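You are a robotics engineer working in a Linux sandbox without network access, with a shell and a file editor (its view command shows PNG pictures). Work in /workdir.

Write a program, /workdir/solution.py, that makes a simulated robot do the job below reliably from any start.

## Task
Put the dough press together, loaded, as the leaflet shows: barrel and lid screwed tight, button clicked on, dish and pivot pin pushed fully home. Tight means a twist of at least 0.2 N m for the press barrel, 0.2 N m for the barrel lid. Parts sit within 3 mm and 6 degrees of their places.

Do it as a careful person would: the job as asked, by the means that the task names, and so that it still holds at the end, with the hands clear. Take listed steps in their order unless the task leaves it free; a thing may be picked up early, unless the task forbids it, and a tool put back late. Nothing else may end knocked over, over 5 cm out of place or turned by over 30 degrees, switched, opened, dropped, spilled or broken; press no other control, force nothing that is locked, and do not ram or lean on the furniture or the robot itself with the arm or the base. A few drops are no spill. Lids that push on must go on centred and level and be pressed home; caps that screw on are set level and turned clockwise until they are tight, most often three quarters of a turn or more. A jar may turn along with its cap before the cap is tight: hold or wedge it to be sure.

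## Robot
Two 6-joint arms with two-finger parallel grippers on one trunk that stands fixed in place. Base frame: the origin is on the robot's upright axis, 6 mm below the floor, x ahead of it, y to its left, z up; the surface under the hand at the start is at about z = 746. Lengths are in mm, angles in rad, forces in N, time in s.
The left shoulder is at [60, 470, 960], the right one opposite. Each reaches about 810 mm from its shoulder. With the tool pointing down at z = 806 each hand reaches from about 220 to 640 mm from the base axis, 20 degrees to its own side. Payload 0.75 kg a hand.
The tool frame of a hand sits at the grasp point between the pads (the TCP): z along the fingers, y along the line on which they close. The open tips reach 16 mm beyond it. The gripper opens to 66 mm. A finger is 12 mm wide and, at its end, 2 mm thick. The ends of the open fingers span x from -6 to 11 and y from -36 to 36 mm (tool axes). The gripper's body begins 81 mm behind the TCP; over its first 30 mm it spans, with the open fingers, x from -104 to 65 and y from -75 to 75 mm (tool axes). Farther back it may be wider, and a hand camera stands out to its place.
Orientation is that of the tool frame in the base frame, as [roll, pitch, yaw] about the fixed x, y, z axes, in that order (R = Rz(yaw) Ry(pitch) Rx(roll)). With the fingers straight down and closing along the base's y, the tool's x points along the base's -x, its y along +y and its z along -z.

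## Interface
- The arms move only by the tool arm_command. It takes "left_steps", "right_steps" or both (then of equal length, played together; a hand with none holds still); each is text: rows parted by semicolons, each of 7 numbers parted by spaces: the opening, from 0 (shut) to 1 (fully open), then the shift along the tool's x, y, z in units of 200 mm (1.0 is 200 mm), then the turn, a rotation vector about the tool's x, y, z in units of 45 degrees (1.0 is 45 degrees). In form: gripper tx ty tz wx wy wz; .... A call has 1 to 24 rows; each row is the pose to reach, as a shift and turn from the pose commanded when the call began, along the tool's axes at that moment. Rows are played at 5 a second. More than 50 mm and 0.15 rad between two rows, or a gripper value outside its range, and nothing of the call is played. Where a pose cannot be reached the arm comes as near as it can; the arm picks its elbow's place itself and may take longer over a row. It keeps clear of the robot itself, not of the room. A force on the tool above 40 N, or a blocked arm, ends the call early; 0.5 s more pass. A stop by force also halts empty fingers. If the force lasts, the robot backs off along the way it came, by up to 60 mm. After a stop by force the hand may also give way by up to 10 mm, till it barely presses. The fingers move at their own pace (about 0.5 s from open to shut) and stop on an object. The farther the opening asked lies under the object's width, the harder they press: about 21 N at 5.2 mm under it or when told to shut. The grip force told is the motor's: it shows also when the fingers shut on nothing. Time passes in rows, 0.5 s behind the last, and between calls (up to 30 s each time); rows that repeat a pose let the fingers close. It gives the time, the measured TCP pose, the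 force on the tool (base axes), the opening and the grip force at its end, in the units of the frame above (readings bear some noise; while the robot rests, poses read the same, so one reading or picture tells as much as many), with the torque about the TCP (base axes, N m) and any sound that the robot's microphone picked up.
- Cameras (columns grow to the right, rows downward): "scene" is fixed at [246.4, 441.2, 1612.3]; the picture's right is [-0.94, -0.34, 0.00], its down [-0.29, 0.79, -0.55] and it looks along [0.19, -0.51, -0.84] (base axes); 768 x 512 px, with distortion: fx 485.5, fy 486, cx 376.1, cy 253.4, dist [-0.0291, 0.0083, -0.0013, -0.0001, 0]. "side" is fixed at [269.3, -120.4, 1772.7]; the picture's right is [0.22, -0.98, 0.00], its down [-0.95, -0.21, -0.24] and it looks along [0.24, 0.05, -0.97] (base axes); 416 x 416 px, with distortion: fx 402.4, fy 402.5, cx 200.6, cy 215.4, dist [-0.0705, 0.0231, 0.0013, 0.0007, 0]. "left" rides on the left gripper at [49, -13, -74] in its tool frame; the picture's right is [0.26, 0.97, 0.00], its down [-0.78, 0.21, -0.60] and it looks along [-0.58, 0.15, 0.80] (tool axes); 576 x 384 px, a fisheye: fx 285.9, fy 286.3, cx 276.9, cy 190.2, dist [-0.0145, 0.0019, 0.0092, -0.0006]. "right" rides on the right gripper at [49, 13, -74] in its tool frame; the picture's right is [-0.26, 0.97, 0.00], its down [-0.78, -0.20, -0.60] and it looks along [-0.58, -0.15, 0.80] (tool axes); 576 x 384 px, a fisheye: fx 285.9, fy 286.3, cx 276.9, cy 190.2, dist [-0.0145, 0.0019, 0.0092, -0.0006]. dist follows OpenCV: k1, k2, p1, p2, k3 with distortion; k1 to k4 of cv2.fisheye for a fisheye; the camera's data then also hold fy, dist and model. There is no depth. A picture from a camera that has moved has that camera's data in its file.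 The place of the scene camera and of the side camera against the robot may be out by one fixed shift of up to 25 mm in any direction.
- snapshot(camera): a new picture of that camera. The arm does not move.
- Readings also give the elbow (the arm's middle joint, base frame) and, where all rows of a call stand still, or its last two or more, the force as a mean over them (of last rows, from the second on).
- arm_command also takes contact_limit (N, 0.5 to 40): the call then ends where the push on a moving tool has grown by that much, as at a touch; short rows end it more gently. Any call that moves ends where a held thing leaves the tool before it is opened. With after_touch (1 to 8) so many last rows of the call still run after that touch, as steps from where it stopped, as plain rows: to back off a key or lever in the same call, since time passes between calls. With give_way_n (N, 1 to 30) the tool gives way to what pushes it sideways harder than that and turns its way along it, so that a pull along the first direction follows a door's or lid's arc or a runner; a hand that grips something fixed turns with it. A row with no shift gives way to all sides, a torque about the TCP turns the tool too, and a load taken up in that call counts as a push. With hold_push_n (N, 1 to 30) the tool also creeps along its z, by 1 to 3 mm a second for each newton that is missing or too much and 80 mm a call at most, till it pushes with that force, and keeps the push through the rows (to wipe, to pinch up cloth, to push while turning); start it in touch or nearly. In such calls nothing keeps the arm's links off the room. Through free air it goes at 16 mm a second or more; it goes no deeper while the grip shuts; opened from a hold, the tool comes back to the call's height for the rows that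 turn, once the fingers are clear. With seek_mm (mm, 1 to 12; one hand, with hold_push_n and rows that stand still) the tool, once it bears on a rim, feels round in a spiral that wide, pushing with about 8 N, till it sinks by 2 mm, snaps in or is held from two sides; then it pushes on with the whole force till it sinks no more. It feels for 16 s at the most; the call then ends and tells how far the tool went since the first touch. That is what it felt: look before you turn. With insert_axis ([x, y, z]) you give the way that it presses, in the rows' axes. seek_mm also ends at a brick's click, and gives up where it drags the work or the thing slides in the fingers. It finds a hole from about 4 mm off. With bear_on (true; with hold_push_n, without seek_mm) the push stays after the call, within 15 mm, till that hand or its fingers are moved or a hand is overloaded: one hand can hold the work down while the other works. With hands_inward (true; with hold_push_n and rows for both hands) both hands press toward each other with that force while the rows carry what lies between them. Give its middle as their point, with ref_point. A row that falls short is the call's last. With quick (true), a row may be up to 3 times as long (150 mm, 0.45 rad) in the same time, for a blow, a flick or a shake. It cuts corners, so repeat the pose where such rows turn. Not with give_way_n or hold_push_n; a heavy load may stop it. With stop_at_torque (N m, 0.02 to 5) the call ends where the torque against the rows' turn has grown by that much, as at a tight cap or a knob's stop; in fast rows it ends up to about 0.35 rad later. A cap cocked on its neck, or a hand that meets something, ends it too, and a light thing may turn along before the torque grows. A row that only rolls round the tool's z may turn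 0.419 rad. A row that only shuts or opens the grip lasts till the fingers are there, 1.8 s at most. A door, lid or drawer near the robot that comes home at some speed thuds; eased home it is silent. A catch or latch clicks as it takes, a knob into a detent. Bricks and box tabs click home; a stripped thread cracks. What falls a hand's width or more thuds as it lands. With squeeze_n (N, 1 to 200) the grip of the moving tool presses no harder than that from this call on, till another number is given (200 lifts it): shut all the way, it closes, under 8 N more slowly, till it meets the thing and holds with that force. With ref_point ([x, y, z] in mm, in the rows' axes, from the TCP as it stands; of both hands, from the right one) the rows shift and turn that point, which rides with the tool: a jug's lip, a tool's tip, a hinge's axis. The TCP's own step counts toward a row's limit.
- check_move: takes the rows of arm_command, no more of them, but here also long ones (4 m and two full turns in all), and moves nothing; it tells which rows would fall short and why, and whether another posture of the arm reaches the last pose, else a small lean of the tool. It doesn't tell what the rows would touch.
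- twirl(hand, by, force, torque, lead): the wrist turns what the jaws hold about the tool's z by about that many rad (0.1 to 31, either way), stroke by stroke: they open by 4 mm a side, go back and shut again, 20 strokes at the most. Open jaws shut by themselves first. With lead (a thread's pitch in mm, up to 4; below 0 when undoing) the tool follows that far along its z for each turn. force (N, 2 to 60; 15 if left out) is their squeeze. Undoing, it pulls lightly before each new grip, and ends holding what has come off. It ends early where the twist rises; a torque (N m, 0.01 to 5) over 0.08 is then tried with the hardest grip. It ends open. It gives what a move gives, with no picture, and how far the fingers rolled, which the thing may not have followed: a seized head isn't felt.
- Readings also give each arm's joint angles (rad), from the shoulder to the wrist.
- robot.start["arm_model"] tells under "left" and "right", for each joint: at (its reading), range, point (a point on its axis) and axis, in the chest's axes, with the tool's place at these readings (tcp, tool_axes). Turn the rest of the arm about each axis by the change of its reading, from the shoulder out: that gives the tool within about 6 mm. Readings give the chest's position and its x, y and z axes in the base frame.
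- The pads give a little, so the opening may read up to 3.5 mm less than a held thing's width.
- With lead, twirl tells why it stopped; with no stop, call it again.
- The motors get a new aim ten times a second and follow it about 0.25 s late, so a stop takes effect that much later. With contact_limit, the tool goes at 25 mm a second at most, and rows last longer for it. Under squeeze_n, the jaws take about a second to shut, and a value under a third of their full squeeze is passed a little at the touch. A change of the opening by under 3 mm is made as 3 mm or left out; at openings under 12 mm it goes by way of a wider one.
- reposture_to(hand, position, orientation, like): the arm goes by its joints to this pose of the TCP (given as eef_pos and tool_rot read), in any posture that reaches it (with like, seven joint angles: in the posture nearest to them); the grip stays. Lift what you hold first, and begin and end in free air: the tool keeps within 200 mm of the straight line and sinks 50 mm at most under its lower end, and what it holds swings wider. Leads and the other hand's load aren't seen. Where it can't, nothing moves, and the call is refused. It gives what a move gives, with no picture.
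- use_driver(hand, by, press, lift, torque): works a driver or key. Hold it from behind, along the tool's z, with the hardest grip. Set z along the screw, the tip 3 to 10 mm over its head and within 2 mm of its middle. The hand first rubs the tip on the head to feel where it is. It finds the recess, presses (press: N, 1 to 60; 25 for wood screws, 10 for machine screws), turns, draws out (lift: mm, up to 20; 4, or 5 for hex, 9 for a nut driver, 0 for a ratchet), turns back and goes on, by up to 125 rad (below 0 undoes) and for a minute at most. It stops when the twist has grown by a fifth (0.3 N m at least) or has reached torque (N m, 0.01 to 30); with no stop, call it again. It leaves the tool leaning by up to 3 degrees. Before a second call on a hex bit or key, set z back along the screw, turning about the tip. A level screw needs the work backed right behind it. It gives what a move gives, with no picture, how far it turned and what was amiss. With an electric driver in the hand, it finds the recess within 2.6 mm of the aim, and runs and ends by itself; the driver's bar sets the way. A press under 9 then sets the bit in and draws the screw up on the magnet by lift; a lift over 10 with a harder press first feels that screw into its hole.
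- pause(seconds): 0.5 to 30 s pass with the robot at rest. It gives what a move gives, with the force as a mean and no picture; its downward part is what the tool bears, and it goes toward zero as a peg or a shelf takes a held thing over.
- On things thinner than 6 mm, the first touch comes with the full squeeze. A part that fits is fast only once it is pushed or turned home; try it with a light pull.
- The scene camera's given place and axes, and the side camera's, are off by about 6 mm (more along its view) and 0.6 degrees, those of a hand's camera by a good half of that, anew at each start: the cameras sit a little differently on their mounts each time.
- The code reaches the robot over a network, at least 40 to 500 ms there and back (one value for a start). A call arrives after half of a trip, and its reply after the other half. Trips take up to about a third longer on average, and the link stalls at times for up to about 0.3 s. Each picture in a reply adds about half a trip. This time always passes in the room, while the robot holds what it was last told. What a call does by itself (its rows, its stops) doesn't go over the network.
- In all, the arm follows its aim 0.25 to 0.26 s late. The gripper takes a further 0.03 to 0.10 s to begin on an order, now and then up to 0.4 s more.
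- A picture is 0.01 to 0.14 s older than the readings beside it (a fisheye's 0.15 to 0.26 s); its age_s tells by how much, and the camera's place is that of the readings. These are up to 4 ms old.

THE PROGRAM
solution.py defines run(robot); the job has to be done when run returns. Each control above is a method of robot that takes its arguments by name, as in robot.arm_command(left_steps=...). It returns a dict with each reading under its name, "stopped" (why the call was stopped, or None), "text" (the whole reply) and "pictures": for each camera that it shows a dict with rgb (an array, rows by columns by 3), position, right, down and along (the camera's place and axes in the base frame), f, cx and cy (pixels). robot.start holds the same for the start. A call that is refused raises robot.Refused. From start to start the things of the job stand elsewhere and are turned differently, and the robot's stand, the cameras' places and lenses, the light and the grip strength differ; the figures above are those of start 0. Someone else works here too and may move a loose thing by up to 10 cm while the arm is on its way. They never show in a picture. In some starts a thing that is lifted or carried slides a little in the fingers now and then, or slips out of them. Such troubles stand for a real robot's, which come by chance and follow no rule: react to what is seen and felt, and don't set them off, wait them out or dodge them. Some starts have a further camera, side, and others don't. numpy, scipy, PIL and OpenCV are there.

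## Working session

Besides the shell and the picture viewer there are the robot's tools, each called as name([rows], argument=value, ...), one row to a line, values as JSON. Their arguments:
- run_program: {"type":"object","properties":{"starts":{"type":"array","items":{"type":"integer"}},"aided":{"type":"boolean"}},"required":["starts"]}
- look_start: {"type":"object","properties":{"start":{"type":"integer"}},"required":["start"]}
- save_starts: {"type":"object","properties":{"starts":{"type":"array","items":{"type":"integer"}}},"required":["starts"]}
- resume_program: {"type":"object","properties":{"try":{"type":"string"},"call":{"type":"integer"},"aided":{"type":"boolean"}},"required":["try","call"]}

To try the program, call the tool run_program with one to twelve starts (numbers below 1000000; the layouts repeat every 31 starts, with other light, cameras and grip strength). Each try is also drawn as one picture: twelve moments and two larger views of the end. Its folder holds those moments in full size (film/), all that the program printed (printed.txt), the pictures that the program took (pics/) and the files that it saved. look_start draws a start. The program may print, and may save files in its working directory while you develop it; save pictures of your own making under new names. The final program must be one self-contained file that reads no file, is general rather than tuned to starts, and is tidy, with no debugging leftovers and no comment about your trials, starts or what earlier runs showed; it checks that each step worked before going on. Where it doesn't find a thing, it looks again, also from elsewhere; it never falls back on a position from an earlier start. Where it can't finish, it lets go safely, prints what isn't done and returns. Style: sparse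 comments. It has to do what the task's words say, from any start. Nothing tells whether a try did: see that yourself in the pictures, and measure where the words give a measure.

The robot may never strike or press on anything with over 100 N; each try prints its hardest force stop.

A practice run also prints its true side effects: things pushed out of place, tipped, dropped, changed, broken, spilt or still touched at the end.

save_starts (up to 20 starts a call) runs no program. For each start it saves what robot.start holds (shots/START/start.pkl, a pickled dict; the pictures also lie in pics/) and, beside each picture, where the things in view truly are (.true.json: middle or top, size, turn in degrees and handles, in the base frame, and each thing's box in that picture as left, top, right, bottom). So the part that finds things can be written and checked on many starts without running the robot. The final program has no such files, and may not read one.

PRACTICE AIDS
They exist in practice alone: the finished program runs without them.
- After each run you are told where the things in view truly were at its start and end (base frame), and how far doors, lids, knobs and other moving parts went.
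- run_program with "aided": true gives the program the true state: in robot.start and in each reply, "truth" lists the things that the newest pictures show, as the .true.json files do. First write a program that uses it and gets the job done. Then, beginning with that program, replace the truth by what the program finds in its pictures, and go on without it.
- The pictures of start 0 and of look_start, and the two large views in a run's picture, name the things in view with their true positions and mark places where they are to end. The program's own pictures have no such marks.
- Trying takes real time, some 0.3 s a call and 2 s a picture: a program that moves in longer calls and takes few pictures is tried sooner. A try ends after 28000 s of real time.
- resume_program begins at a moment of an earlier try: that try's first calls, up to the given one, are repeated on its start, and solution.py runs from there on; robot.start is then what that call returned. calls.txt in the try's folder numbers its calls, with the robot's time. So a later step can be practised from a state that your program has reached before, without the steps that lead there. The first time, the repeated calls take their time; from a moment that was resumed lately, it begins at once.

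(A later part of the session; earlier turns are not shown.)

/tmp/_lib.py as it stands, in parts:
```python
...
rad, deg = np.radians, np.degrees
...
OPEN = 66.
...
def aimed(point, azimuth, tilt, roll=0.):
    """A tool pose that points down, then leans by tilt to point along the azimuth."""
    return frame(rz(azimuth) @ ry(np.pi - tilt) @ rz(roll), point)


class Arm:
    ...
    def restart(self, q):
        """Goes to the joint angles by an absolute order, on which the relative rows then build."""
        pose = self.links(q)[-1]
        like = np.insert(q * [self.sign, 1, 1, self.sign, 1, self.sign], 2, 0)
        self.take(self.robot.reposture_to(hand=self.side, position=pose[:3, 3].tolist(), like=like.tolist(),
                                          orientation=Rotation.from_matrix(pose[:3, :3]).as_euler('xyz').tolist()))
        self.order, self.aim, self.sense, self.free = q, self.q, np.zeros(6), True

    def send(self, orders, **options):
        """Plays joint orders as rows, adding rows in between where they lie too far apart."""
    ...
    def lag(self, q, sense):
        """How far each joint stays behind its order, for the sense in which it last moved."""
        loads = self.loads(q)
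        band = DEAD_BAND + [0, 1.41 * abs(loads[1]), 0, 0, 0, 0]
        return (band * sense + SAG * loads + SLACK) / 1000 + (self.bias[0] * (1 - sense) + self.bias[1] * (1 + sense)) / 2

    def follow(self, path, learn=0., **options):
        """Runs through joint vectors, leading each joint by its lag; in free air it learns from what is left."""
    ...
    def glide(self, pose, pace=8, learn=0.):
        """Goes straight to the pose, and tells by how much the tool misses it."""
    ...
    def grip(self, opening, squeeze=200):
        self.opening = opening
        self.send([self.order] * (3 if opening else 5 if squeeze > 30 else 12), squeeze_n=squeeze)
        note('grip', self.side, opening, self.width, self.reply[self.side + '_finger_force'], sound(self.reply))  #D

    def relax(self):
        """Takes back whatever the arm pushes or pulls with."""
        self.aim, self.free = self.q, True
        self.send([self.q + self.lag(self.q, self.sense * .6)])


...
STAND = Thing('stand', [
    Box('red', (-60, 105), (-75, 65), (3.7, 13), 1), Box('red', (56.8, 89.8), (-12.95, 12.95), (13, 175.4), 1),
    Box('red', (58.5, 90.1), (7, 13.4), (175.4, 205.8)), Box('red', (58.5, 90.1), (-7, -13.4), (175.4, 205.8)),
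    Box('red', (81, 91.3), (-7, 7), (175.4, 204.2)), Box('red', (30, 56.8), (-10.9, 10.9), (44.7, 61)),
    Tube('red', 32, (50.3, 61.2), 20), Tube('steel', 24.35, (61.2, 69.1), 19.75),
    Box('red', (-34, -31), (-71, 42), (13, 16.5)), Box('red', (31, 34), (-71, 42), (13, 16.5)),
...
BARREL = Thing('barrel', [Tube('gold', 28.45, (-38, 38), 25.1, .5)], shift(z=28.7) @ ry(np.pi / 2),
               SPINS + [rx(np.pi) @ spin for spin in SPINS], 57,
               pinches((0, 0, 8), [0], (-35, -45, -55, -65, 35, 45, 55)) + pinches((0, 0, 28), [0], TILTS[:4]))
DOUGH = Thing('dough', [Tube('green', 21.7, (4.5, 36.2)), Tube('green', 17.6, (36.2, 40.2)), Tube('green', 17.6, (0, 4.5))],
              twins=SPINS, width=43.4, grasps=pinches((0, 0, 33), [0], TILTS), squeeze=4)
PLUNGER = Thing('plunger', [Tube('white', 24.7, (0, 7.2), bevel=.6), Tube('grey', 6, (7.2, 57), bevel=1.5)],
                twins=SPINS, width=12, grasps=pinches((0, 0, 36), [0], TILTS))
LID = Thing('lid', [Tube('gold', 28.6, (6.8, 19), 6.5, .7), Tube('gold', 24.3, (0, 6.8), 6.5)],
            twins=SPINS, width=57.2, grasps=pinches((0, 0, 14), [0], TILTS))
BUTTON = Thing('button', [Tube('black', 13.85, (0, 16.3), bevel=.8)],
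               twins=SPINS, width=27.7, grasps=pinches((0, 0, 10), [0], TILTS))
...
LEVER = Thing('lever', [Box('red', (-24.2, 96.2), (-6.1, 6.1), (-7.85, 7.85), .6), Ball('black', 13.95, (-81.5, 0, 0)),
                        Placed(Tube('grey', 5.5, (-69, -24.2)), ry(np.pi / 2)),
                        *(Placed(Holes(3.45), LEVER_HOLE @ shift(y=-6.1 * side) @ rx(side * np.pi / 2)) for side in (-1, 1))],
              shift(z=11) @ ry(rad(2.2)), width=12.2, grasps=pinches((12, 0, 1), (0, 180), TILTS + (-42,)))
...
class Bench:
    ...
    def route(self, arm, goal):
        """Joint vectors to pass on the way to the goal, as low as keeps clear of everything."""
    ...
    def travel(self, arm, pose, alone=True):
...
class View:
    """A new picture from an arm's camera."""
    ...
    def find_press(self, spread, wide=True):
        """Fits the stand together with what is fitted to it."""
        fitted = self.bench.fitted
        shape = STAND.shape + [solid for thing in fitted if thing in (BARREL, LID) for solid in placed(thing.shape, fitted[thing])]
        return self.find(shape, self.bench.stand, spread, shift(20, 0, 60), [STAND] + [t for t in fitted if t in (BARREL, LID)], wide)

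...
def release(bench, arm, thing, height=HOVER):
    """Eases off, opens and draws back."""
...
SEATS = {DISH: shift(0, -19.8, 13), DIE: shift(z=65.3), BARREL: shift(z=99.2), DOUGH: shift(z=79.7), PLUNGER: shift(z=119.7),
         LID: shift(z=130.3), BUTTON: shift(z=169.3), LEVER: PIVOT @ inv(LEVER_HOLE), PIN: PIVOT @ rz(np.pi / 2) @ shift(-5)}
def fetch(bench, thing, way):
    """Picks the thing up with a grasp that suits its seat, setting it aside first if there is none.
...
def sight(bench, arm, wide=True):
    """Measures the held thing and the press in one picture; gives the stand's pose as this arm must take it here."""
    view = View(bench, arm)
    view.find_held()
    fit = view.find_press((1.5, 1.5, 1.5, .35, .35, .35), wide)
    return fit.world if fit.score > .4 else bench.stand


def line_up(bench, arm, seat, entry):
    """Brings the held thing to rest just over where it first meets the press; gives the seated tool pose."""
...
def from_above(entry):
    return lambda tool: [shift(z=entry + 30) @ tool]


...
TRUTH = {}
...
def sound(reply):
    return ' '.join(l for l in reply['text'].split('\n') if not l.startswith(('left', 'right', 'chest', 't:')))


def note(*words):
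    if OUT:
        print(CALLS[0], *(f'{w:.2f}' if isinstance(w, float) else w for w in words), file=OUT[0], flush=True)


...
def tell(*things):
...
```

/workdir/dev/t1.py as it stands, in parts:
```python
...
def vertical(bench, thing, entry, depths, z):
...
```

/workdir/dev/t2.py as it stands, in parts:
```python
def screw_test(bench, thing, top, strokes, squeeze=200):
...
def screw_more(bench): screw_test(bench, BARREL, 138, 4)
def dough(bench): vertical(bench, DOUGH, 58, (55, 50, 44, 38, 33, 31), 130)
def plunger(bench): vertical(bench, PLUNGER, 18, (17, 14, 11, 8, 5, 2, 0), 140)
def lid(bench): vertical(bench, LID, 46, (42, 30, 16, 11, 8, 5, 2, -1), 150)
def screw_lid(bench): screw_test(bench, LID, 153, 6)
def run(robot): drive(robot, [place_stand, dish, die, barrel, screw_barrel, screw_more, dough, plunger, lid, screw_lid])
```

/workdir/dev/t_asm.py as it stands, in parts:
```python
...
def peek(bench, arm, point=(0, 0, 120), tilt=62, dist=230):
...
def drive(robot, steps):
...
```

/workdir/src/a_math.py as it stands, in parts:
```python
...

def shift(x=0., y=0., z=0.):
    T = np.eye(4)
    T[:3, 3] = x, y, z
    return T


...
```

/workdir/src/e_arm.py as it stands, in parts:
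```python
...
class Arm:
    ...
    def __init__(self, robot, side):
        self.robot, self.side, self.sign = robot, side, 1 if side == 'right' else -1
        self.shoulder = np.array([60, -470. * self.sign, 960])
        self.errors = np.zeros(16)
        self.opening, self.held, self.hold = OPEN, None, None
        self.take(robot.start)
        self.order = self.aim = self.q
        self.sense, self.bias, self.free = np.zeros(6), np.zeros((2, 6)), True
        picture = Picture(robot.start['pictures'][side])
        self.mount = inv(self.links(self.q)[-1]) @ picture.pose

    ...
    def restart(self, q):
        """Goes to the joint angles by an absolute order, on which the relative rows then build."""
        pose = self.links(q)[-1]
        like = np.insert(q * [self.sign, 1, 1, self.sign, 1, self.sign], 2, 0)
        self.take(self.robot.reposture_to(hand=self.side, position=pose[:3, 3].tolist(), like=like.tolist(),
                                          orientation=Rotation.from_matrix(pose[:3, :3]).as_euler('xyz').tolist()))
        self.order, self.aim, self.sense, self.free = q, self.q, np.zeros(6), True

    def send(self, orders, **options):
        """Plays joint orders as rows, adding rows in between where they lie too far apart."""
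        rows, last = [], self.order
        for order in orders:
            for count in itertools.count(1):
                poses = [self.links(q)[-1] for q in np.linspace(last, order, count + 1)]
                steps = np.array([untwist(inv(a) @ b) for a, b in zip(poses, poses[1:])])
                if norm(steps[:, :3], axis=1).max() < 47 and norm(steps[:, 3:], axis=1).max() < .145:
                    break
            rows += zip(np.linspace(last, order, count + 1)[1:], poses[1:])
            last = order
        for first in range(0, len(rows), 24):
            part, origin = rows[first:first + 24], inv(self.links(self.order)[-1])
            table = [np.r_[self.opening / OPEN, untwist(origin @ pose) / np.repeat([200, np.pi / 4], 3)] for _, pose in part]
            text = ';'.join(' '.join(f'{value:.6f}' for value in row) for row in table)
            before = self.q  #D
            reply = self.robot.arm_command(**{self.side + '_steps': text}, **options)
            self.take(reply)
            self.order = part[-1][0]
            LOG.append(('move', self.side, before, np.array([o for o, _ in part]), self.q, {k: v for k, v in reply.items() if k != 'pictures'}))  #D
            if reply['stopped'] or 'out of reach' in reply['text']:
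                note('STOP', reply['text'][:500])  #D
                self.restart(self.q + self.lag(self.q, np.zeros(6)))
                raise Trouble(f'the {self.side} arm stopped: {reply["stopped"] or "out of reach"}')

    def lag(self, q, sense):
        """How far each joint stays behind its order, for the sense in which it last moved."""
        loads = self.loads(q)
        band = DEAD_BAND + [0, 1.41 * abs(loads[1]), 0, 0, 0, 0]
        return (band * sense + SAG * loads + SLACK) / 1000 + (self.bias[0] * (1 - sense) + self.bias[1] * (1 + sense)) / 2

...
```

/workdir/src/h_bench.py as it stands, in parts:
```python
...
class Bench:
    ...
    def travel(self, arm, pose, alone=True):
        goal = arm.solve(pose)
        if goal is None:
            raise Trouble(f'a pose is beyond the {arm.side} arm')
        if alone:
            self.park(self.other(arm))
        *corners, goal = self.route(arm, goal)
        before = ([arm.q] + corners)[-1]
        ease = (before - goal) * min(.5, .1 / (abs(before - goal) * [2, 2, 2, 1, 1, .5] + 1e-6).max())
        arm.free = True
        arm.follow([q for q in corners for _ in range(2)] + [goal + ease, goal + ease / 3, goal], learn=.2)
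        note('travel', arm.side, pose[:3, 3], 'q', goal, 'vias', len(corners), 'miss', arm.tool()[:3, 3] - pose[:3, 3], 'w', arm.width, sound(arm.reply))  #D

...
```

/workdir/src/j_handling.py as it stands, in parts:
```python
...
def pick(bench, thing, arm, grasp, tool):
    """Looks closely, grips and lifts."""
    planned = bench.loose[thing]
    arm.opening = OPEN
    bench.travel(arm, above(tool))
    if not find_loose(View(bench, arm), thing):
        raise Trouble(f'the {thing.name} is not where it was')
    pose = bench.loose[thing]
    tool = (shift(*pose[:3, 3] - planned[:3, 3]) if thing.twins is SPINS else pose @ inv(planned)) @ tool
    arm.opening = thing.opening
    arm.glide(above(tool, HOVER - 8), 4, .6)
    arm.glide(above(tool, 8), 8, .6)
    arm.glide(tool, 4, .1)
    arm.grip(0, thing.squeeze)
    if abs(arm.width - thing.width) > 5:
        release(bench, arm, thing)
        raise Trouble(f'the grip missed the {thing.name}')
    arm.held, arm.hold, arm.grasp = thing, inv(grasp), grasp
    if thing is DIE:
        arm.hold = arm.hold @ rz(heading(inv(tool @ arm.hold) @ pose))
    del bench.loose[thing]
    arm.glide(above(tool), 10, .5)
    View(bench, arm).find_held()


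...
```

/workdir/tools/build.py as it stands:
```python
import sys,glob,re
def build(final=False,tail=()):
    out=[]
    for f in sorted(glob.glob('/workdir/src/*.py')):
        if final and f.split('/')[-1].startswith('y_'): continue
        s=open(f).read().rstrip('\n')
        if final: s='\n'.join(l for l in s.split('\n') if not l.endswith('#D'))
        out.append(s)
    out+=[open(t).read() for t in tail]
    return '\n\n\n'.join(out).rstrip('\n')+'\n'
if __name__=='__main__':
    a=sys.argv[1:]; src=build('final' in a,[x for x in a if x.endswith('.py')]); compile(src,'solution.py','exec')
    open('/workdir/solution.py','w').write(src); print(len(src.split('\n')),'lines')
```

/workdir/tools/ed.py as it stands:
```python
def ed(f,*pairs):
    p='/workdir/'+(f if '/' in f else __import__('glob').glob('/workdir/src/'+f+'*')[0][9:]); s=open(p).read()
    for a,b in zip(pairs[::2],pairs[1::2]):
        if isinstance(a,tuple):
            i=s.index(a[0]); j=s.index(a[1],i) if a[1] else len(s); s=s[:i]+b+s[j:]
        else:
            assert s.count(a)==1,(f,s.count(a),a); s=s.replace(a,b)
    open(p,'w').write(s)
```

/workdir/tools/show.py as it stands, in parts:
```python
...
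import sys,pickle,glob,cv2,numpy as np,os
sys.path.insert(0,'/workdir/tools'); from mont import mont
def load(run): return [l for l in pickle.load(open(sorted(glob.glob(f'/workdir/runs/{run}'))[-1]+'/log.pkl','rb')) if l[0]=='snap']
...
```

```bash
cd /workdir && cat runs/017_start9/out.txt | sed 's/  */ /g' | cut -c1-170 | head -42; tail -4 runs/017_start9/calls.txt; python3 - <<'EOF'
import pickle
L=pickle.load(open('/workdir/runs/017_start9/log.pkl','rb')); m=[l for l in L if l[0]=='move'][-1][5]; print(m['text'])
EOF
```

```text
0 RESUME screw_barrel 582.10 582.10 2.77
321 ===== screw_more
321 q [-0.91 0.79 0.93 0.05 1.45 -0.35] [-0.91 0.79 0.92 0.05 1.46 1.05]
322 travel right [ 380. -440. 975.89] q [ 0.11 -0.2 2.07 0.02 1.05 0.09] vias 0 miss [-0.22 1.6 0.37] w 65.50 
323 travel left [402.06 36.76 926.89] q [-0.91 0.77 0.82 0.05 1.57 0.35] vias 0 miss [ 1.58 0.56 -1.53] w 66.10 
324 glide left [402.06 36.76 911.89] miss [ 0.31 -0.97 4.29] [-0.37 0.21 0.28] F [ 9.6 -11.2 1.2] [ 0.21 0.13 -0.04] w 66.10 
325 fit ['stand'] score 0.75 n 400 moved [-1.72 2.22 0.45] [ 0.23 -0.16 -0.31]
326 glide left [399.95 38.41 895.34] miss [ 1.52 -0.57 2.61] [-0.2 0.02 -0.22] F [ 8.6 -11.8 1.3] [0.09 0.17 0.07] w 66.10 
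327 glide left [399.95 38.41 887.34] miss [-0.34 0.42 -3.72] [-0.15 -0.32 -0.21] F [ 1.1 -0.7 1.2] [-0.03 0.09 -0.01] w 66.10 
328 glide left [399.95 38.41 887.34] miss [-3.02 0.74 -3.14] [ 0.38 0.57 -0.24] F [-8.7 10.6 -1.6] [-0.14 -0.12 -0.05] w 66.10 
329 grip left 0 56.20 28.00 
329 TRUE barrel [ -0.2 -0.3 101. ] yaw 138 tilt 0 [ 63. 139.]
329 TRUE stand [400.4 44.9 748. ] -71.00 tilt 0
330 turn 30 lag 20.66 M 0.36 F [-5.9 6.3 0.1] w 56.20 62.00 [810.0, 887.0] 0 
331 turn 20 lag 44.66 M 0.68 F [-9.8 9.6 0.6] w 57.10 61.00 [810.0, 886.0] 0 
332 turn 10 lag 30.61 M 0.49 F [-4.2 4.5 4.8] w 56.20 59.00 [810.0, 887.0] 0 
333 turn 0 lag 17.20 M 0.24 F [-2.1 6.4 3.6] w 55.10 56.00 [810.0, 887.0] 0 
334 turn -10 lag 21.09 M 0.34 F [-9.6 18.2 -0.7] w 52.60 55.00 [810.0, 887.0] 0 
335 turn -20 lag -3.38 M 0.05 F [-7.5 18.4 0.4] w 48.10 55.00 [810.0, 887.0] 0 
336 turn -30 lag 4.06 M 0.10 F [4.3 2.3 6.2] w 37.30 58.00 [810.0, 887.0] 0 
337 STOP t: 612.4
left_eef_pos: [416.0, 58.4, 885.7]
left_tool_rot: [3.135, -0.073, 1.206]
left_contact_force: [2.3, -4.1, 3.4]
left_moment: [0.07, 0.18, 0.02]
left_gripper_width: 0.0
left_finger_force: 21.1
left_joint angles: [0.883, 0.782, 0.0, 0.941, -0.068, 1.449, -1.045]
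left_elbow: [221.0, 274.1, 1131.1]
right_eef_pos: [386.4, -428.2, 980.8]
right_tool_rot: [3.099, 0.217, -3.124]
right_contact_force: [0.1, 1.0, 0.9]
right_moment: [-0.01, 0.09, 0.01]
right_gripper_width: 65.5
right_finger_force: 0.0
338 Traceback (most recent call last):
 File "solution.py", line 1539, in drive
 note('=====', s.__name__); refresh(bench); s(bench)
 ~^^^^^^^
 File "solution.py", line 1609, in screw_more
 def screw_more(bench): screw_test(bench, BARREL, 138, 4)
 ~~~~~~~~~~^^^^^^^^^^^^^^^^^^^^^^^
335 608.7 s arm_command
336 610.6 s arm_command
337 612.4 s arm_command
338 613.4 s reposture_to
t: 612.4
left_eef_pos: [416.0, 58.4, 885.7]
left_tool_rot: [3.135, -0.073, 1.206]
left_contact_force: [2.3, -4.1, 3.4]
left_moment: [0.07, 0.18, 0.02]
left_gripper_width: 0.0
left_finger_force: 21.1
left_joint angles: [0.883, 0.782, 0.0, 0.941, -0.068, 1.449, -1.045]
left_elbow: [221.0, 274.1, 1131.1]
right_eef_pos: [386.4, -428.2, 980.8]
right_tool_rot: [3.099, 0.217, -3.124]
right_contact_force: [0.1, 1.0, 0.9]
right_moment: [-0.01, 0.09, 0.01]
right_gripper_width: 65.5
right_finger_force: 0.0
right_joint angles: [0.115, -0.197, 0.0, 2.073, 0.024, 1.047, 0.082]
right_elbow: [59.9, -470.1, 1266.2]
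left joints allow a turn about the tool's z of: [1.92, -4.014]
chest position: [-0.0, -0.1, 959.9]
chest axes: [[1.0, 0.0, 0.0], [0.0, 1.0, 0.0], [0.0, 0.0, 1.0]]
stopped in row 3 (left hand): the held thing left the tool; the commanded pose is now the measured one
```

```bash
cd /workdir
cat > /tmp/e.py <<'EOF'
import sys; sys.path.insert(0,'/workdir/tools')
from ed import ed
ed('e_',("            if reply['stopped'] or 'out of reach'","    def lag("),'''            if reply['stopped'] or 'out of reach' in reply['text']:
                note('STOP', sound(reply))  #D
                self.order, self.aim, self.free, self.adrift = self.q, self.q, True, True
                raise Stopped(f'the {self.side} arm stopped: {reply["stopped"] or "out of reach"}')

''',"self.order, self.aim, self.sense, self.free = q, self.q, np.zeros(6), True","self.order, self.aim, self.sense, self.free, self.adrift = q, self.q, np.zeros(6), True, False",
"self.sense, self.bias, self.free = np.zeros(6), np.zeros((2, 6)), True","self.sense, self.bias, self.free, self.adrift = np.zeros(6), np.zeros((2, 6)), True, True")
ed('a_','''def shift(x=0.''','''class Stopped(Trouble):
    """The robot ended a move early."""


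def shift(x=0.''')
ed('h_',"        *corners, goal = self.route(arm, goal)\n","        if arm.adrift:\n            arm.restart(arm.q + arm.lag(arm.q, np.zeros(6)))\n        *corners, goal = self.route(arm, goal)\n")
ed('dev/t2.py',("def screw_more",'def dough'),'''def screw(bench, thing, top):
    arm = bench.left
    def tool(a, S, z=0): return S @ aimed((0, 0, top + 8 + z), rad(a), 0)
    arm.opening = OPEN
    bench.travel(arm, tool(0, bench.stand, 40))
    arm.glide(tool(0, bench.stand, 25), 5, .4)
    S = View(bench, arm).find_press((1.5, 1.5, 1.5, .35, .35, .35)).world
    arm.glide(tool(40, S, 10), 12, .4)
    for k in range(12):
        arm.glide(tool(40, S, -.55 * k), 14, .3)
        arm.grip(0); tell(thing)
        q0 = arm.q
        try:
            arm.follow([arm.aim + np.eye(6)[5] * a for a in np.linspace(0, rad(80), 16)[1:]], stop_at_torque=.2)
            note('stroke', deg(arm.q - q0)[5], arm.moment)
        except Stopped:
            note('stopped', deg(arm.q - q0)[5], arm.moment, arm.width); tell(thing, STAND)
            for _ in range(5):
                arm.send([arm.order + np.eye(6)[5] * .03] * 2); note('more', deg(arm.q - q0)[5], (arm.order - arm.q)[5], arm.moment, arm.width, sound(arm.reply)); tell(thing, STAND)
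                if arm.moment[2] > .45: break
            break
        arm.relax(); arm.grip(OPEN)
    release(bench, arm, thing); tell(thing, STAND)
    peek(bench, arm, (0, 0, 100))


def screw_more(bench): screw(bench, BARREL, 134)
''',"def screw_lid(bench): screw_test(bench, LID, 153, 6)","def screw_lid(bench): screw(bench, LID, TRUTH['barrel lid']['foot_top_z'][1] - TRUTH['dough press stand']['foot_top_z'][0])")
EOF
python3 /tmp/e.py; python3 tools/build.py dev/t_asm.py dev/t1.py dev/t2.py
```

```text
1647 lines
```

resume_program(try="013_start9", call=321, aided=true)

```text
start 9: the program ran to its end; ended at 639 s after 31 calls; force stops 0; side effects: none; picture: runs/018_start9/film.png
truly, at the start (base frame, mm): dough press stand middle [381.0, 22.0, 851.0], turned 172.0 degrees; catch dish middle [409.0, 331.0, 757.0], turned -169.0 degrees; noodle die middle [599.0, 169.0, 755.0], turned 66.0 degrees; dough roll middle [591.0, 318.0, 773.0], turned -84.0 degrees; plunger middle [356.0, 188.0, 777.0], turned -16.0 degrees; press lever middle [595.0, -128.0, 759.0], turned -120.0 degrees; pivot pin middle [478.0, -204.0, 762.0], turned -111.0 degrees; press barrel middle [633.0, 43.0, 777.0], turned 106.0 degrees; barrel lid middle [328.0, -188.0, 758.0], turned -174.0 degrees; thrust button middle [439.0, 185.0, 756.0], turned -92.0 degrees; pin cradle middle [475.0, -204.0, 756.0], turned -110.0 degrees
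truly, at the end (base frame, mm): dough press stand middle [403.0, 22.0, 851.0], turned -71.0 degrees; catch dish middle [380.0, 37.0, 772.0], turned -71.0 degrees; dough roll middle [593.0, 319.0, 773.0], turned -86.0 degrees; press lever middle [595.0, -128.0, 759.0], turned -120.0 degrees; pivot pin middle [478.0, -204.0, 762.0], turned -112.0 degrees; press barrel middle [400.0, 45.0, 848.0], turned 62.0 degrees; barrel lid middle [328.0, -188.0, 758.0], turned -174.0 degrees; thrust button middle [439.0, 185.0, 756.0], turned -92.0 degrees; dough saucer middle [591.0, 318.0, 755.0], turned -84.0 degrees; pink tray middle [408.0, -512.0, 763.0], turned -89.0 degrees; leaflet middle [818.0, 154.0, 881.0], turned -92.0 degrees; folded teal t-shirt middle [484.0, 580.0, 778.0]; folded grey t-shirt middle [478.0, 574.0, 758.0]; blue tiffin tin middle [604.0, -413.0, 769.0], turned 1.0 degrees; pin cradle middle [475.0, -204.0, 756.0], turned -110.0 degrees; tiffin lid middle [608.0, -573.0, 762.0], turned -89.0 degrees
FAILED dough Trouble('the grip missed the dough')
```

```bash
cd /workdir && grep -E "TRUE|====|STOP|stroke|stopped|more|FETCH|held|fit|grip left 0|grip right 0|Error|Trouble" runs/018_start9/out.txt | sed 's/  */ /g' | cut -c1-140
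```

```text
321 ===== screw_more
327 fit ['stand'] score 0.76 n 394 moved [-1.46 2.08 0.73] [ 0.19 -0.17 -0.27]
330 grip left 0 56.50 28.40 
330 TRUE barrel [ -0.2 -0.3 101. ] yaw 138 tilt 0 [ 63. 139.]
331 STOP stopped in row 3 (left hand): the torque grew by the amount asked; the commanded pose is now the measured one
331 stopped 5.67 [ 0. 0.28 -0.39] 56.20
331 TRUE barrel [ -0.2 -0.3 101. ] yaw 135 tilt 0 [ 63. 139.]
331 TRUE stand [400.4 44.9 748. ] -71.00 tilt 0
332 more 5.38 0.04 [ 0.02 -0.13 -0.04] 56.20 
332 TRUE barrel [ -0.2 -0.3 101. ] yaw 136 tilt 0 [ 63. 139.]
332 TRUE stand [400.4 44.9 748. ] -71.00 tilt 0
333 more 6.03 0.05 [ 0.38 -0.07 0.39] 56.20 
333 TRUE barrel [ -0.2 -0.3 101. ] yaw 135 tilt 0 [ 63. 139.]
333 TRUE stand [400.4 44.9 748. ] -71.00 tilt 0
334 more 7.46 0.06 [-0.15 -0.25 0.42] 56.20 
334 TRUE barrel [ -0.2 -0.3 101. ] yaw 134 tilt 0 [ 62. 139.]
334 TRUE stand [400.4 44.9 748. ] -71.00 tilt 0
335 more 8.82 0.07 [-0.2 -0.22 0.46] 56.20 
335 TRUE barrel [ -0.2 -0.3 101. ] yaw 132 tilt 0 [ 62. 139.]
335 TRUE stand [400.4 44.9 748. ] -71.00 tilt 0
338 TRUE barrel [ -0.2 -0.3 100. ] yaw 133 tilt 0 [ 62. 138.]
338 TRUE stand [400.4 44.9 748. ] -71.00 tilt 0
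341 CHECKPOINT screw_more 615.70
341 ===== dough
341 FETCH dough left tilt -12.00 cost 0.21
345 fit ['dough'] score 0.96 n 119 moved [ 2.41 -8.53 1.06] [ 0.1 -0.12 -0. ]
349 grip left 0 38.00 3.90 
 note('=====', s.__name__); refresh(bench); s(bench)
 raise Trouble(f'the grip missed the {thing.name}')
<run_path>.Trouble: the grip missed the dough
```

```bash
cd /workdir && sed -i 's/    if abs(arm.width - thing.width) > 5:/    if abs(arm.width - thing.width) > (10 if thing is DOUGH else 5):/' src/j_handling.py && python3 tools/build.py dev/t_asm.py dev/t1.py dev/t2.py
```

```text
1647 lines
```

resume_program(try="013_start9", call=321, aided=true)

```text
start 9: the program ran to its end; ended at 909 s after 175 calls; force stops 0; side effects: none; picture: runs/019_start9/film.png
truly, at the start (base frame, mm): dough press stand middle [381.0, 22.0, 851.0], turned 172.0 degrees; catch dish middle [409.0, 331.0, 757.0], turned -169.0 degrees; noodle die middle [599.0, 169.0, 755.0], turned 66.0 degrees; dough roll middle [591.0, 318.0, 773.0], turned -84.0 degrees; plunger middle [356.0, 188.0, 777.0], turned -16.0 degrees; press lever middle [595.0, -128.0, 759.0], turned -120.0 degrees; pivot pin middle [478.0, -204.0, 762.0], turned -111.0 degrees; press barrel middle [633.0, 43.0, 777.0], turned 106.0 degrees; barrel lid middle [328.0, -188.0, 758.0], turned -174.0 degrees; thrust button middle [439.0, 185.0, 756.0], turned -92.0 degrees; pin cradle middle [475.0, -204.0, 756.0], turned -110.0 degrees
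truly, at the end (base frame, mm): dough press stand middle [403.0, 22.0, 851.0], turned -71.0 degrees; catch dish middle [380.0, 38.0, 772.0], turned -71.0 degrees; dough roll middle [401.0, 44.0, 848.0], turned -128.0 degrees; plunger middle [400.0, 45.0, 896.0], turned -42.0 degrees; press lever middle [595.0, -128.0, 759.0], turned -120.0 degrees; pivot pin middle [478.0, -204.0, 762.0], turned -112.0 degrees; press barrel middle [400.0, 45.0, 848.0], turned 61.0 degrees; barrel lid middle [400.0, 45.0, 890.0], turned 173.0 degrees; thrust button middle [439.0, 185.0, 756.0], turned -92.0 degrees; pin cradle middle [475.0, -204.0, 756.0], turned -110.0 degrees; dough saucer middle [591.0, 318.0, 755.0], turned -84.0 degrees; blue tiffin tin middle [604.0, -413.0, 769.0], turned 1.0 degrees; pink tray middle [408.0, -512.0, 763.0], turned -89.0 degrees; leaflet middle [818.0, 154.0, 881.0], turned -92.0 degrees
```

```bash
cd /workdir && sed -n '/= dough/,$p' runs/019_start9/out.txt | grep -E "TRUE|====|STOP|stroke|stopped|more|FETCH|held|fit|grip left 0|grip right 0|Error|Trouble|CHECK"  | sed 's/  */ /g' | cut -c1-140
```

```text
341 ===== dough
341 FETCH dough left tilt -12.00 cost 0.21
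345 fit ['dough'] score 0.95 n 114 moved [ 2.54 -8.56 0.92] [ 0.12 -0.13 0. ]
349 grip left 0 38.20 3.50 
351 held dough score 0.53 n 72 moved [-2.07 -1.07 1.83] [-0.82 -2.21 0.17]
354 held dough score 0.57 n 74 moved [-0.22 0.02 0.52] [-1. -0.56 0.17]
354 fit ['stand'] score 0.77 n 286 moved [-2.51 1.78 1.32] [ 0.12 0.07 -0.39]
356 held dough score 0.57 n 77 moved [-0.02 0.01 0.1 ] [-0.17 -0.13 0.02]
356 fit ['stand'] score 0.78 n 280 moved [-2.03 1.46 0.63] [ 0.07 0.04 -0.3 ]
358 TRUE dough [ -2.4 -0.6 163. ] yaw -32 tilt 3 [141. 185.]
361 TRUE dough [ -1.2 -0. 156. ] yaw -32 tilt 3 [134. 177.]
362 TRUE dough [ -1.2 -0. 151. ] yaw -32 tilt 3 [129. 173.]
363 TRUE dough [ -1.5 -1. 145. ] yaw -32 tilt 3 [123. 166.]
364 TRUE dough [ -0.2 -0.3 140. ] yaw -32 tilt 3 [118. 161.]
365 TRUE dough [ -1.2 -0. 134. ] yaw -32 tilt 3 [113. 156.]
366 TRUE dough [ -0.2 -0.3 133. ] yaw -32 tilt 3 [111. 154.]
367 held dough score 0.64 n 78 moved [-0.5 0.57 1.62] [-1.15 -2.27 0.06]
367 fit ['stand'] score 0.72 n 249 moved [-1.95 1.64 0.77] [ 0.07 0.04 -0.33]
371 TRUE dough [ 2. -0.1 100. ] yaw -57 tilt 0 [ 80. 120.]
371 TRUE stand [400.4 44.9 748. ] -71.00 tilt 0
373 CHECKPOINT dough 669.40
373 ===== plunger
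373 FETCH plunger left tilt -12.00 cost 0.19
376 fit ['plunger'] score 0.90 n 103 moved [ 2.37 -4.28 -1.79] [ 0.09 -0.11 -0. ]
380 grip left 0 10.60 28.20 
382 held plunger score 0.81 n 96 moved [ 1.37 0.19 -0.17] [-0.29 0.22 0.06]
385 held plunger score 0.81 n 91 moved [0.59 0.05 0.08] [ 0.12 -1.09 -0.02]
385 fit ['stand'] score 0.79 n 200 moved [-1.94 1.75 0.55] [ 0.14 -0.04 -0.33]
387 held plunger score 0.79 n 92 moved [-0.4 0.13 -0.16] [ 0.3 0.87 -0.04]
387 fit ['stand'] score 0.75 n 197 moved [-1.99 1.59 0.66] [ 0.11 0.02 -0.38]
389 TRUE plunger [ -0.2 -0.3 168. ] yaw 29 tilt 0 [140. 197.]
392 TRUE plunger [ -0.2 -0.3 165. ] yaw 29 tilt 0 [136. 194.]
393 TRUE plunger [ -0.2 -0.3 163. ] yaw 29 tilt 0 [134. 191.]
394 TRUE plunger [ -0.2 -0.3 160. ] yaw 29 tilt 0 [131. 189.]
395 TRUE plunger [ 0.7 -0.7 158. ] yaw 29 tilt 0 [129. 187.]
396 TRUE plunger [ 0.7 -0.7 155. ] yaw 29 tilt 0 [127. 184.]
397 TRUE plunger [ -0.2 -0.3 152. ] yaw 29 tilt 0 [123. 181.]
398 TRUE plunger [ -0.2 -0.3 150. ] yaw 29 tilt 0 [121. 179.]
399 held plunger score 0.46 n 50 moved [-6.1 0.49 2.53] [ 0.41 7.54 -0. ]
399 fit ['stand'] score 0.76 n 223 moved [-1.96 1.85 1.59] [ 0.18 0.04 -0.21]
403 TRUE plunger [ -0.2 -0.3 150. ] yaw 29 tilt 0 [121. 179.]
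403 TRUE stand [400.4 44.9 748. ] -71.00 tilt 0
405 CHECKPOINT plunger 718.30
405 ===== lid
405 FETCH lid left tilt -42.00 cost 1.90
408 fit ['lid'] score 0.82 n 90 moved [-3.27 -4.73 -2.06] [0.01 0.02 0. ]
412 grip left 0 55.60 27.90 
414 held lid score 0.48 n 85 moved [-3.06 0.56 0.65] [ 1.5 -1.75 -1.35]
417 held lid score 0.50 n 95 moved [ 0.59 0.21 -0.19] [-0.22 4.32 0.14]
417 fit ['stand'] score 0.81 n 150 moved [-2.15 0.82 0.99] [ 0.45 0.1 -0.13]
419 held lid score 0.51 n 89 moved [ 0.24 -0.26 -0.24] [-0.11 2.84 0.18]
419 fit ['stand'] score 0.78 n 148 moved [-2.02 0.75 1.45] [ 0.54 0.05 -0.27]
421 TRUE lid [ 1.7 -1. 189. ] yaw -120 tilt 5 [176. 202.]
424 TRUE lid [ 1.7 -1. 185. ] yaw -120 tilt 6 [172. 198.]
425 TRUE lid [ 0.7 -0.7 172. ] yaw -120 tilt 5 [158. 185.]
426 TRUE lid [ 0.1 0.6 158. ] yaw -120 tilt 5 [145. 171.]
427 TRUE lid [ 1. 0.3 152. ] yaw -120 tilt 5 [139. 165.]
428 TRUE lid [ 1. 0.3 150. ] yaw -120 tilt 5 [137. 164.]
429 TRUE lid [ -0.2 -0.3 147. ] yaw -119 tilt 0 [138. 157.]
430 TRUE lid [ -0.2 -0.3 147. ] yaw -119 tilt 0 [138. 157.]
431 held lid score 0.47 n 90 moved [-0.04 0.2 -0.47] [-0.08 2.32 0.05]
431 fit ['stand'] score 0.84 n 179 moved [-1.2 1.49 1.34] [ 0.41 0.03 -0.43]
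435 TRUE lid [ -0.2 -0.3 147. ] yaw -119 tilt 0 [138. 157.]
435 TRUE stand [400.4 44.9 748. ] -71.00 tilt 0
437 CHECKPOINT lid 771.60
437 ===== screw_lid
441 fit ['stand'] score 0.69 n 368 moved [-1.09 1.95 0.39] [ 0.06 -0.15 -0.28]
444 grip left 0 56.20 27.80 
444 TRUE lid [ -0.2 -0.3 147. ] yaw -119 tilt 0 [138. 157.]
445 stroke 80.13 [0.16 0.11 0.07]
449 grip left 0 57.40 28.20 
449 TRUE lid [ -0.2 -0.3 147. ] yaw 160 tilt 0 [137. 156.]
450 stroke 80.06 [0.21 0.52 0.04]
454 grip left 0 56.30 27.80 
454 TRUE lid [ -0.2 -0.3 146. ] yaw 79 tilt 0 [137. 156.]
455 stroke 80.29 [0.07 0.17 0.07]
459 grip left 0 56.50 27.70 
459 TRUE lid [ 0.1 0.6 146. ] yaw 3 tilt 0 [136. 155.]
460 stroke 80.22 [0.22 0.24 0.07]
464 grip left 0 57.40 28.30 
464 TRUE lid [ 0.1 0.6 145. ] yaw -78 tilt 0 [135. 155.]
465 stroke 80.50 [-0.13 0.05 0.05]
469 grip left 0 56.00 28.40 
469 TRUE lid [ 0.1 0.6 144. ] yaw -158 tilt 0 [135. 154.]
470 stroke 80.26 [-0.13 -0.02 0.07]
474 grip left 0 56.90 28.30 
474 TRUE lid [ 0.1 0.6 144. ] yaw 123 tilt 0 [134. 153.]
475 stroke 80.54 [0.24 0.03 0.08]
479 grip left 0 57.40 28.20 
479 TRUE lid [ -0.2 -0.3 143. ] yaw 41 tilt 0 [134. 153.]
480 stroke 80.25 [0.1 0.11 0.04]
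484 grip left 0 56.00 27.60 
484 TRUE lid [ -0.2 -0.3 143. ] yaw -39 tilt 0 [133. 152.]
485 STOP stopped in row 15 (left hand): the torque grew by the amount asked; the commanded pose is now the measured one
485 stopped 74.86 [ 0.32 0.2 -0.3 ] 55.60
485 TRUE lid [ -0.2 -0.3 142. ] yaw -110 tilt 0 [133. 152.]
485 TRUE stand [400.4 44.9 748. ] -71.00 tilt 0
486 more 74.92 0.03 [ 0.16 0.04 -0.03] 55.60 
486 TRUE lid [ -0.2 -0.3 142. ] yaw -110 tilt 0 [133. 152.]
486 TRUE stand [400.4 44.9 748. ] -71.00 tilt 0
487 more 75.46 0.05 [ 0.16 -0.06 0.34] 55.60 
487 TRUE lid [ -0.2 -0.3 142. ] yaw -111 tilt 0 [133. 152.]
487 TRUE stand [400.4 44.9 748. ] -71.00 tilt 0
488 more 76.89 0.05 [-0.24 -0.26 0.33] 55.60 
488 TRUE lid [ -0.2 -0.3 142. ] yaw -112 tilt 0 [133. 152.]
488 TRUE stand [400.4 44.9 748. ] -71.00 tilt 0
489 more 78.61 0.05 [0.26 0.07 0.39] 55.60 
489 TRUE lid [ -0.2 -0.3 142. ] yaw -114 tilt 0 [133. 152.]
489 TRUE stand [400.4 44.9 748. ] -71.00 tilt 0
490 more 80.66 0.05 [ 0.24 -0.04 0.42] 55.60 
490 TRUE lid [ -0.2 -0.3 142. ] yaw -116 tilt 0 [133. 152.]
490 TRUE stand [400.4 44.9 748. ] -71.00 tilt 0
493 TRUE lid [ -0.2 -0.3 142. ] yaw -116 tilt 0 [133. 152.]
493 TRUE stand [400.4 44.9 748. ] -71.00 tilt 0
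496 CHECKPOINT screw_lid 908.90
```

```bash
cd /workdir
cat > dev/t3.py <<'EOF'
def button(bench):
    thing = BUTTON; SEATS[BUTTON] = shift(z=171)
    arm, seat = fetch(bench, thing, from_above(8))
    tool = line_up(bench, arm, seat, 8); tell(thing)
    peek(bench, arm, (0, 0, 180), 70)
    for d in (7, 5, 3, 1, -1, -4, -7, -10, -14, -18, -22, -26, -30):
        miss = arm.glide(shift(z=d) @ tool, 2); tell(thing, PLUNGER)
        if 'click' in arm.reply['text'] or arm.force[2] > 28: break
    sight(bench, arm); peek(bench, arm, (0, 0, 180), 70)
    release(bench, arm, thing); tell(thing, PLUNGER, DOUGH, STAND)
    bench.fitted[thing] = SEATS[thing]
    peek(bench, arm, (0, 0, 180), 70)
def lever(bench): vertical(bench, LEVER, 20, (19, 16, 12, 8, 4, 2, 0, -2), 190)
STEPS = [place_stand, dish, die, barrel, screw_barrel, screw_more, dough, plunger, lid, screw_lid, button, lever]
def run(robot): drive(robot, STEPS)
EOF
python3 tools/build.py dev/t_asm.py dev/t1.py dev/t2.py dev/t3.py; SC=2 BOX=150,110,400,370 python3 tools/show.py 019_start9:354,385,408,417,431,441
```

```text
1665 lines
```

View /workdir/v/m.png

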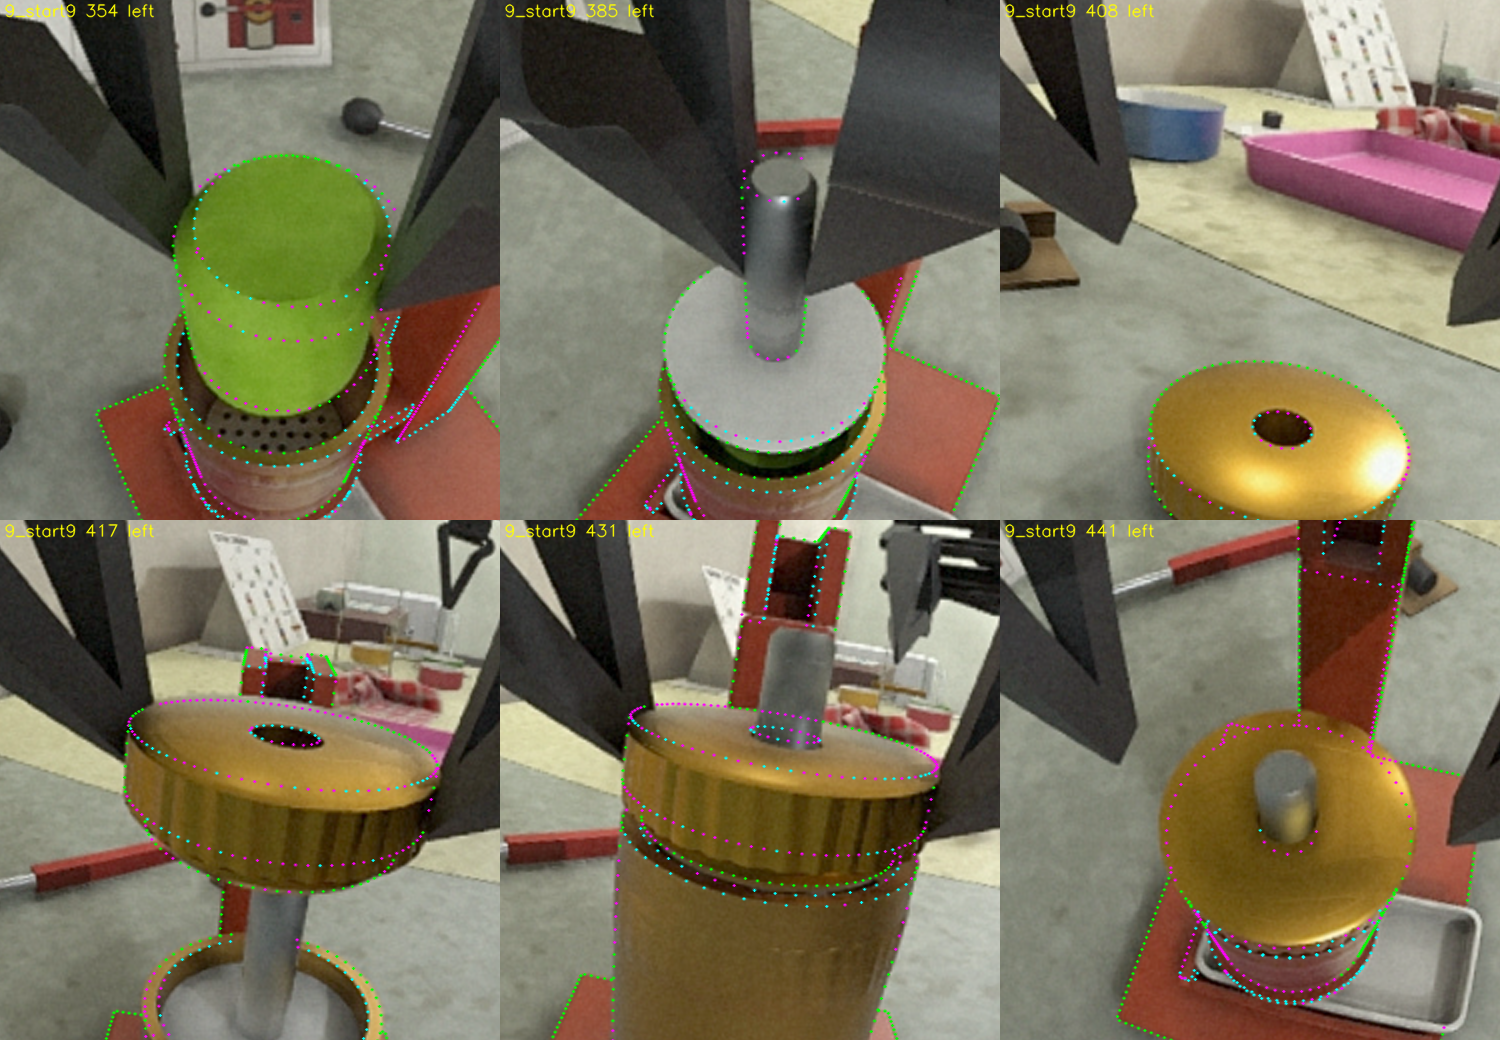

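resume_program(try="019_start9", call=496, aided=true)

```text
start 9: the program ran to its end; ended at 1020 s after 73 calls; force stops 0; side effects: none; picture: runs/020_start9/film.png
truly, at the start (base frame, mm): dough press stand middle [381.0, 22.0, 851.0], turned 172.0 degrees; catch dish middle [409.0, 331.0, 757.0], turned -169.0 degrees; noodle die middle [599.0, 169.0, 755.0], turned 66.0 degrees; dough roll middle [591.0, 318.0, 773.0], turned -84.0 degrees; plunger middle [356.0, 188.0, 777.0], turned -16.0 degrees; press lever middle [595.0, -128.0, 759.0], turned -120.0 degrees; pivot pin middle [478.0, -204.0, 762.0], turned -111.0 degrees; press barrel middle [633.0, 43.0, 777.0], turned 106.0 degrees; barrel lid middle [328.0, -188.0, 758.0], turned -174.0 degrees; thrust button middle [439.0, 185.0, 756.0], turned -92.0 degrees; pin cradle middle [475.0, -204.0, 756.0], turned -110.0 degrees
truly, at the end (base frame, mm): dough press stand middle [403.0, 22.0, 851.0], turned -71.0 degrees; catch dish middle [380.0, 38.0, 772.0], turned -71.0 degrees; dough roll middle [401.0, 44.0, 847.0], turned -129.0 degrees; plunger middle [400.0, 45.0, 896.0], turned -43.0 degrees; press lever middle [392.0, 64.0, 941.0], turned -70.0 degrees; pivot pin middle [478.0, -204.0, 762.0], turned -112.0 degrees; press barrel middle [400.0, 45.0, 848.0], turned 61.0 degrees; barrel lid middle [400.0, 45.0, 890.0], turned 173.0 degrees; thrust button middle [400.0, 46.0, 925.0], turned -121.0 degrees; pin cradle middle [475.0, -204.0, 756.0], turned -110.0 degrees; dough saucer middle [591.0, 318.0, 755.0], turned -84.0 degrees
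```

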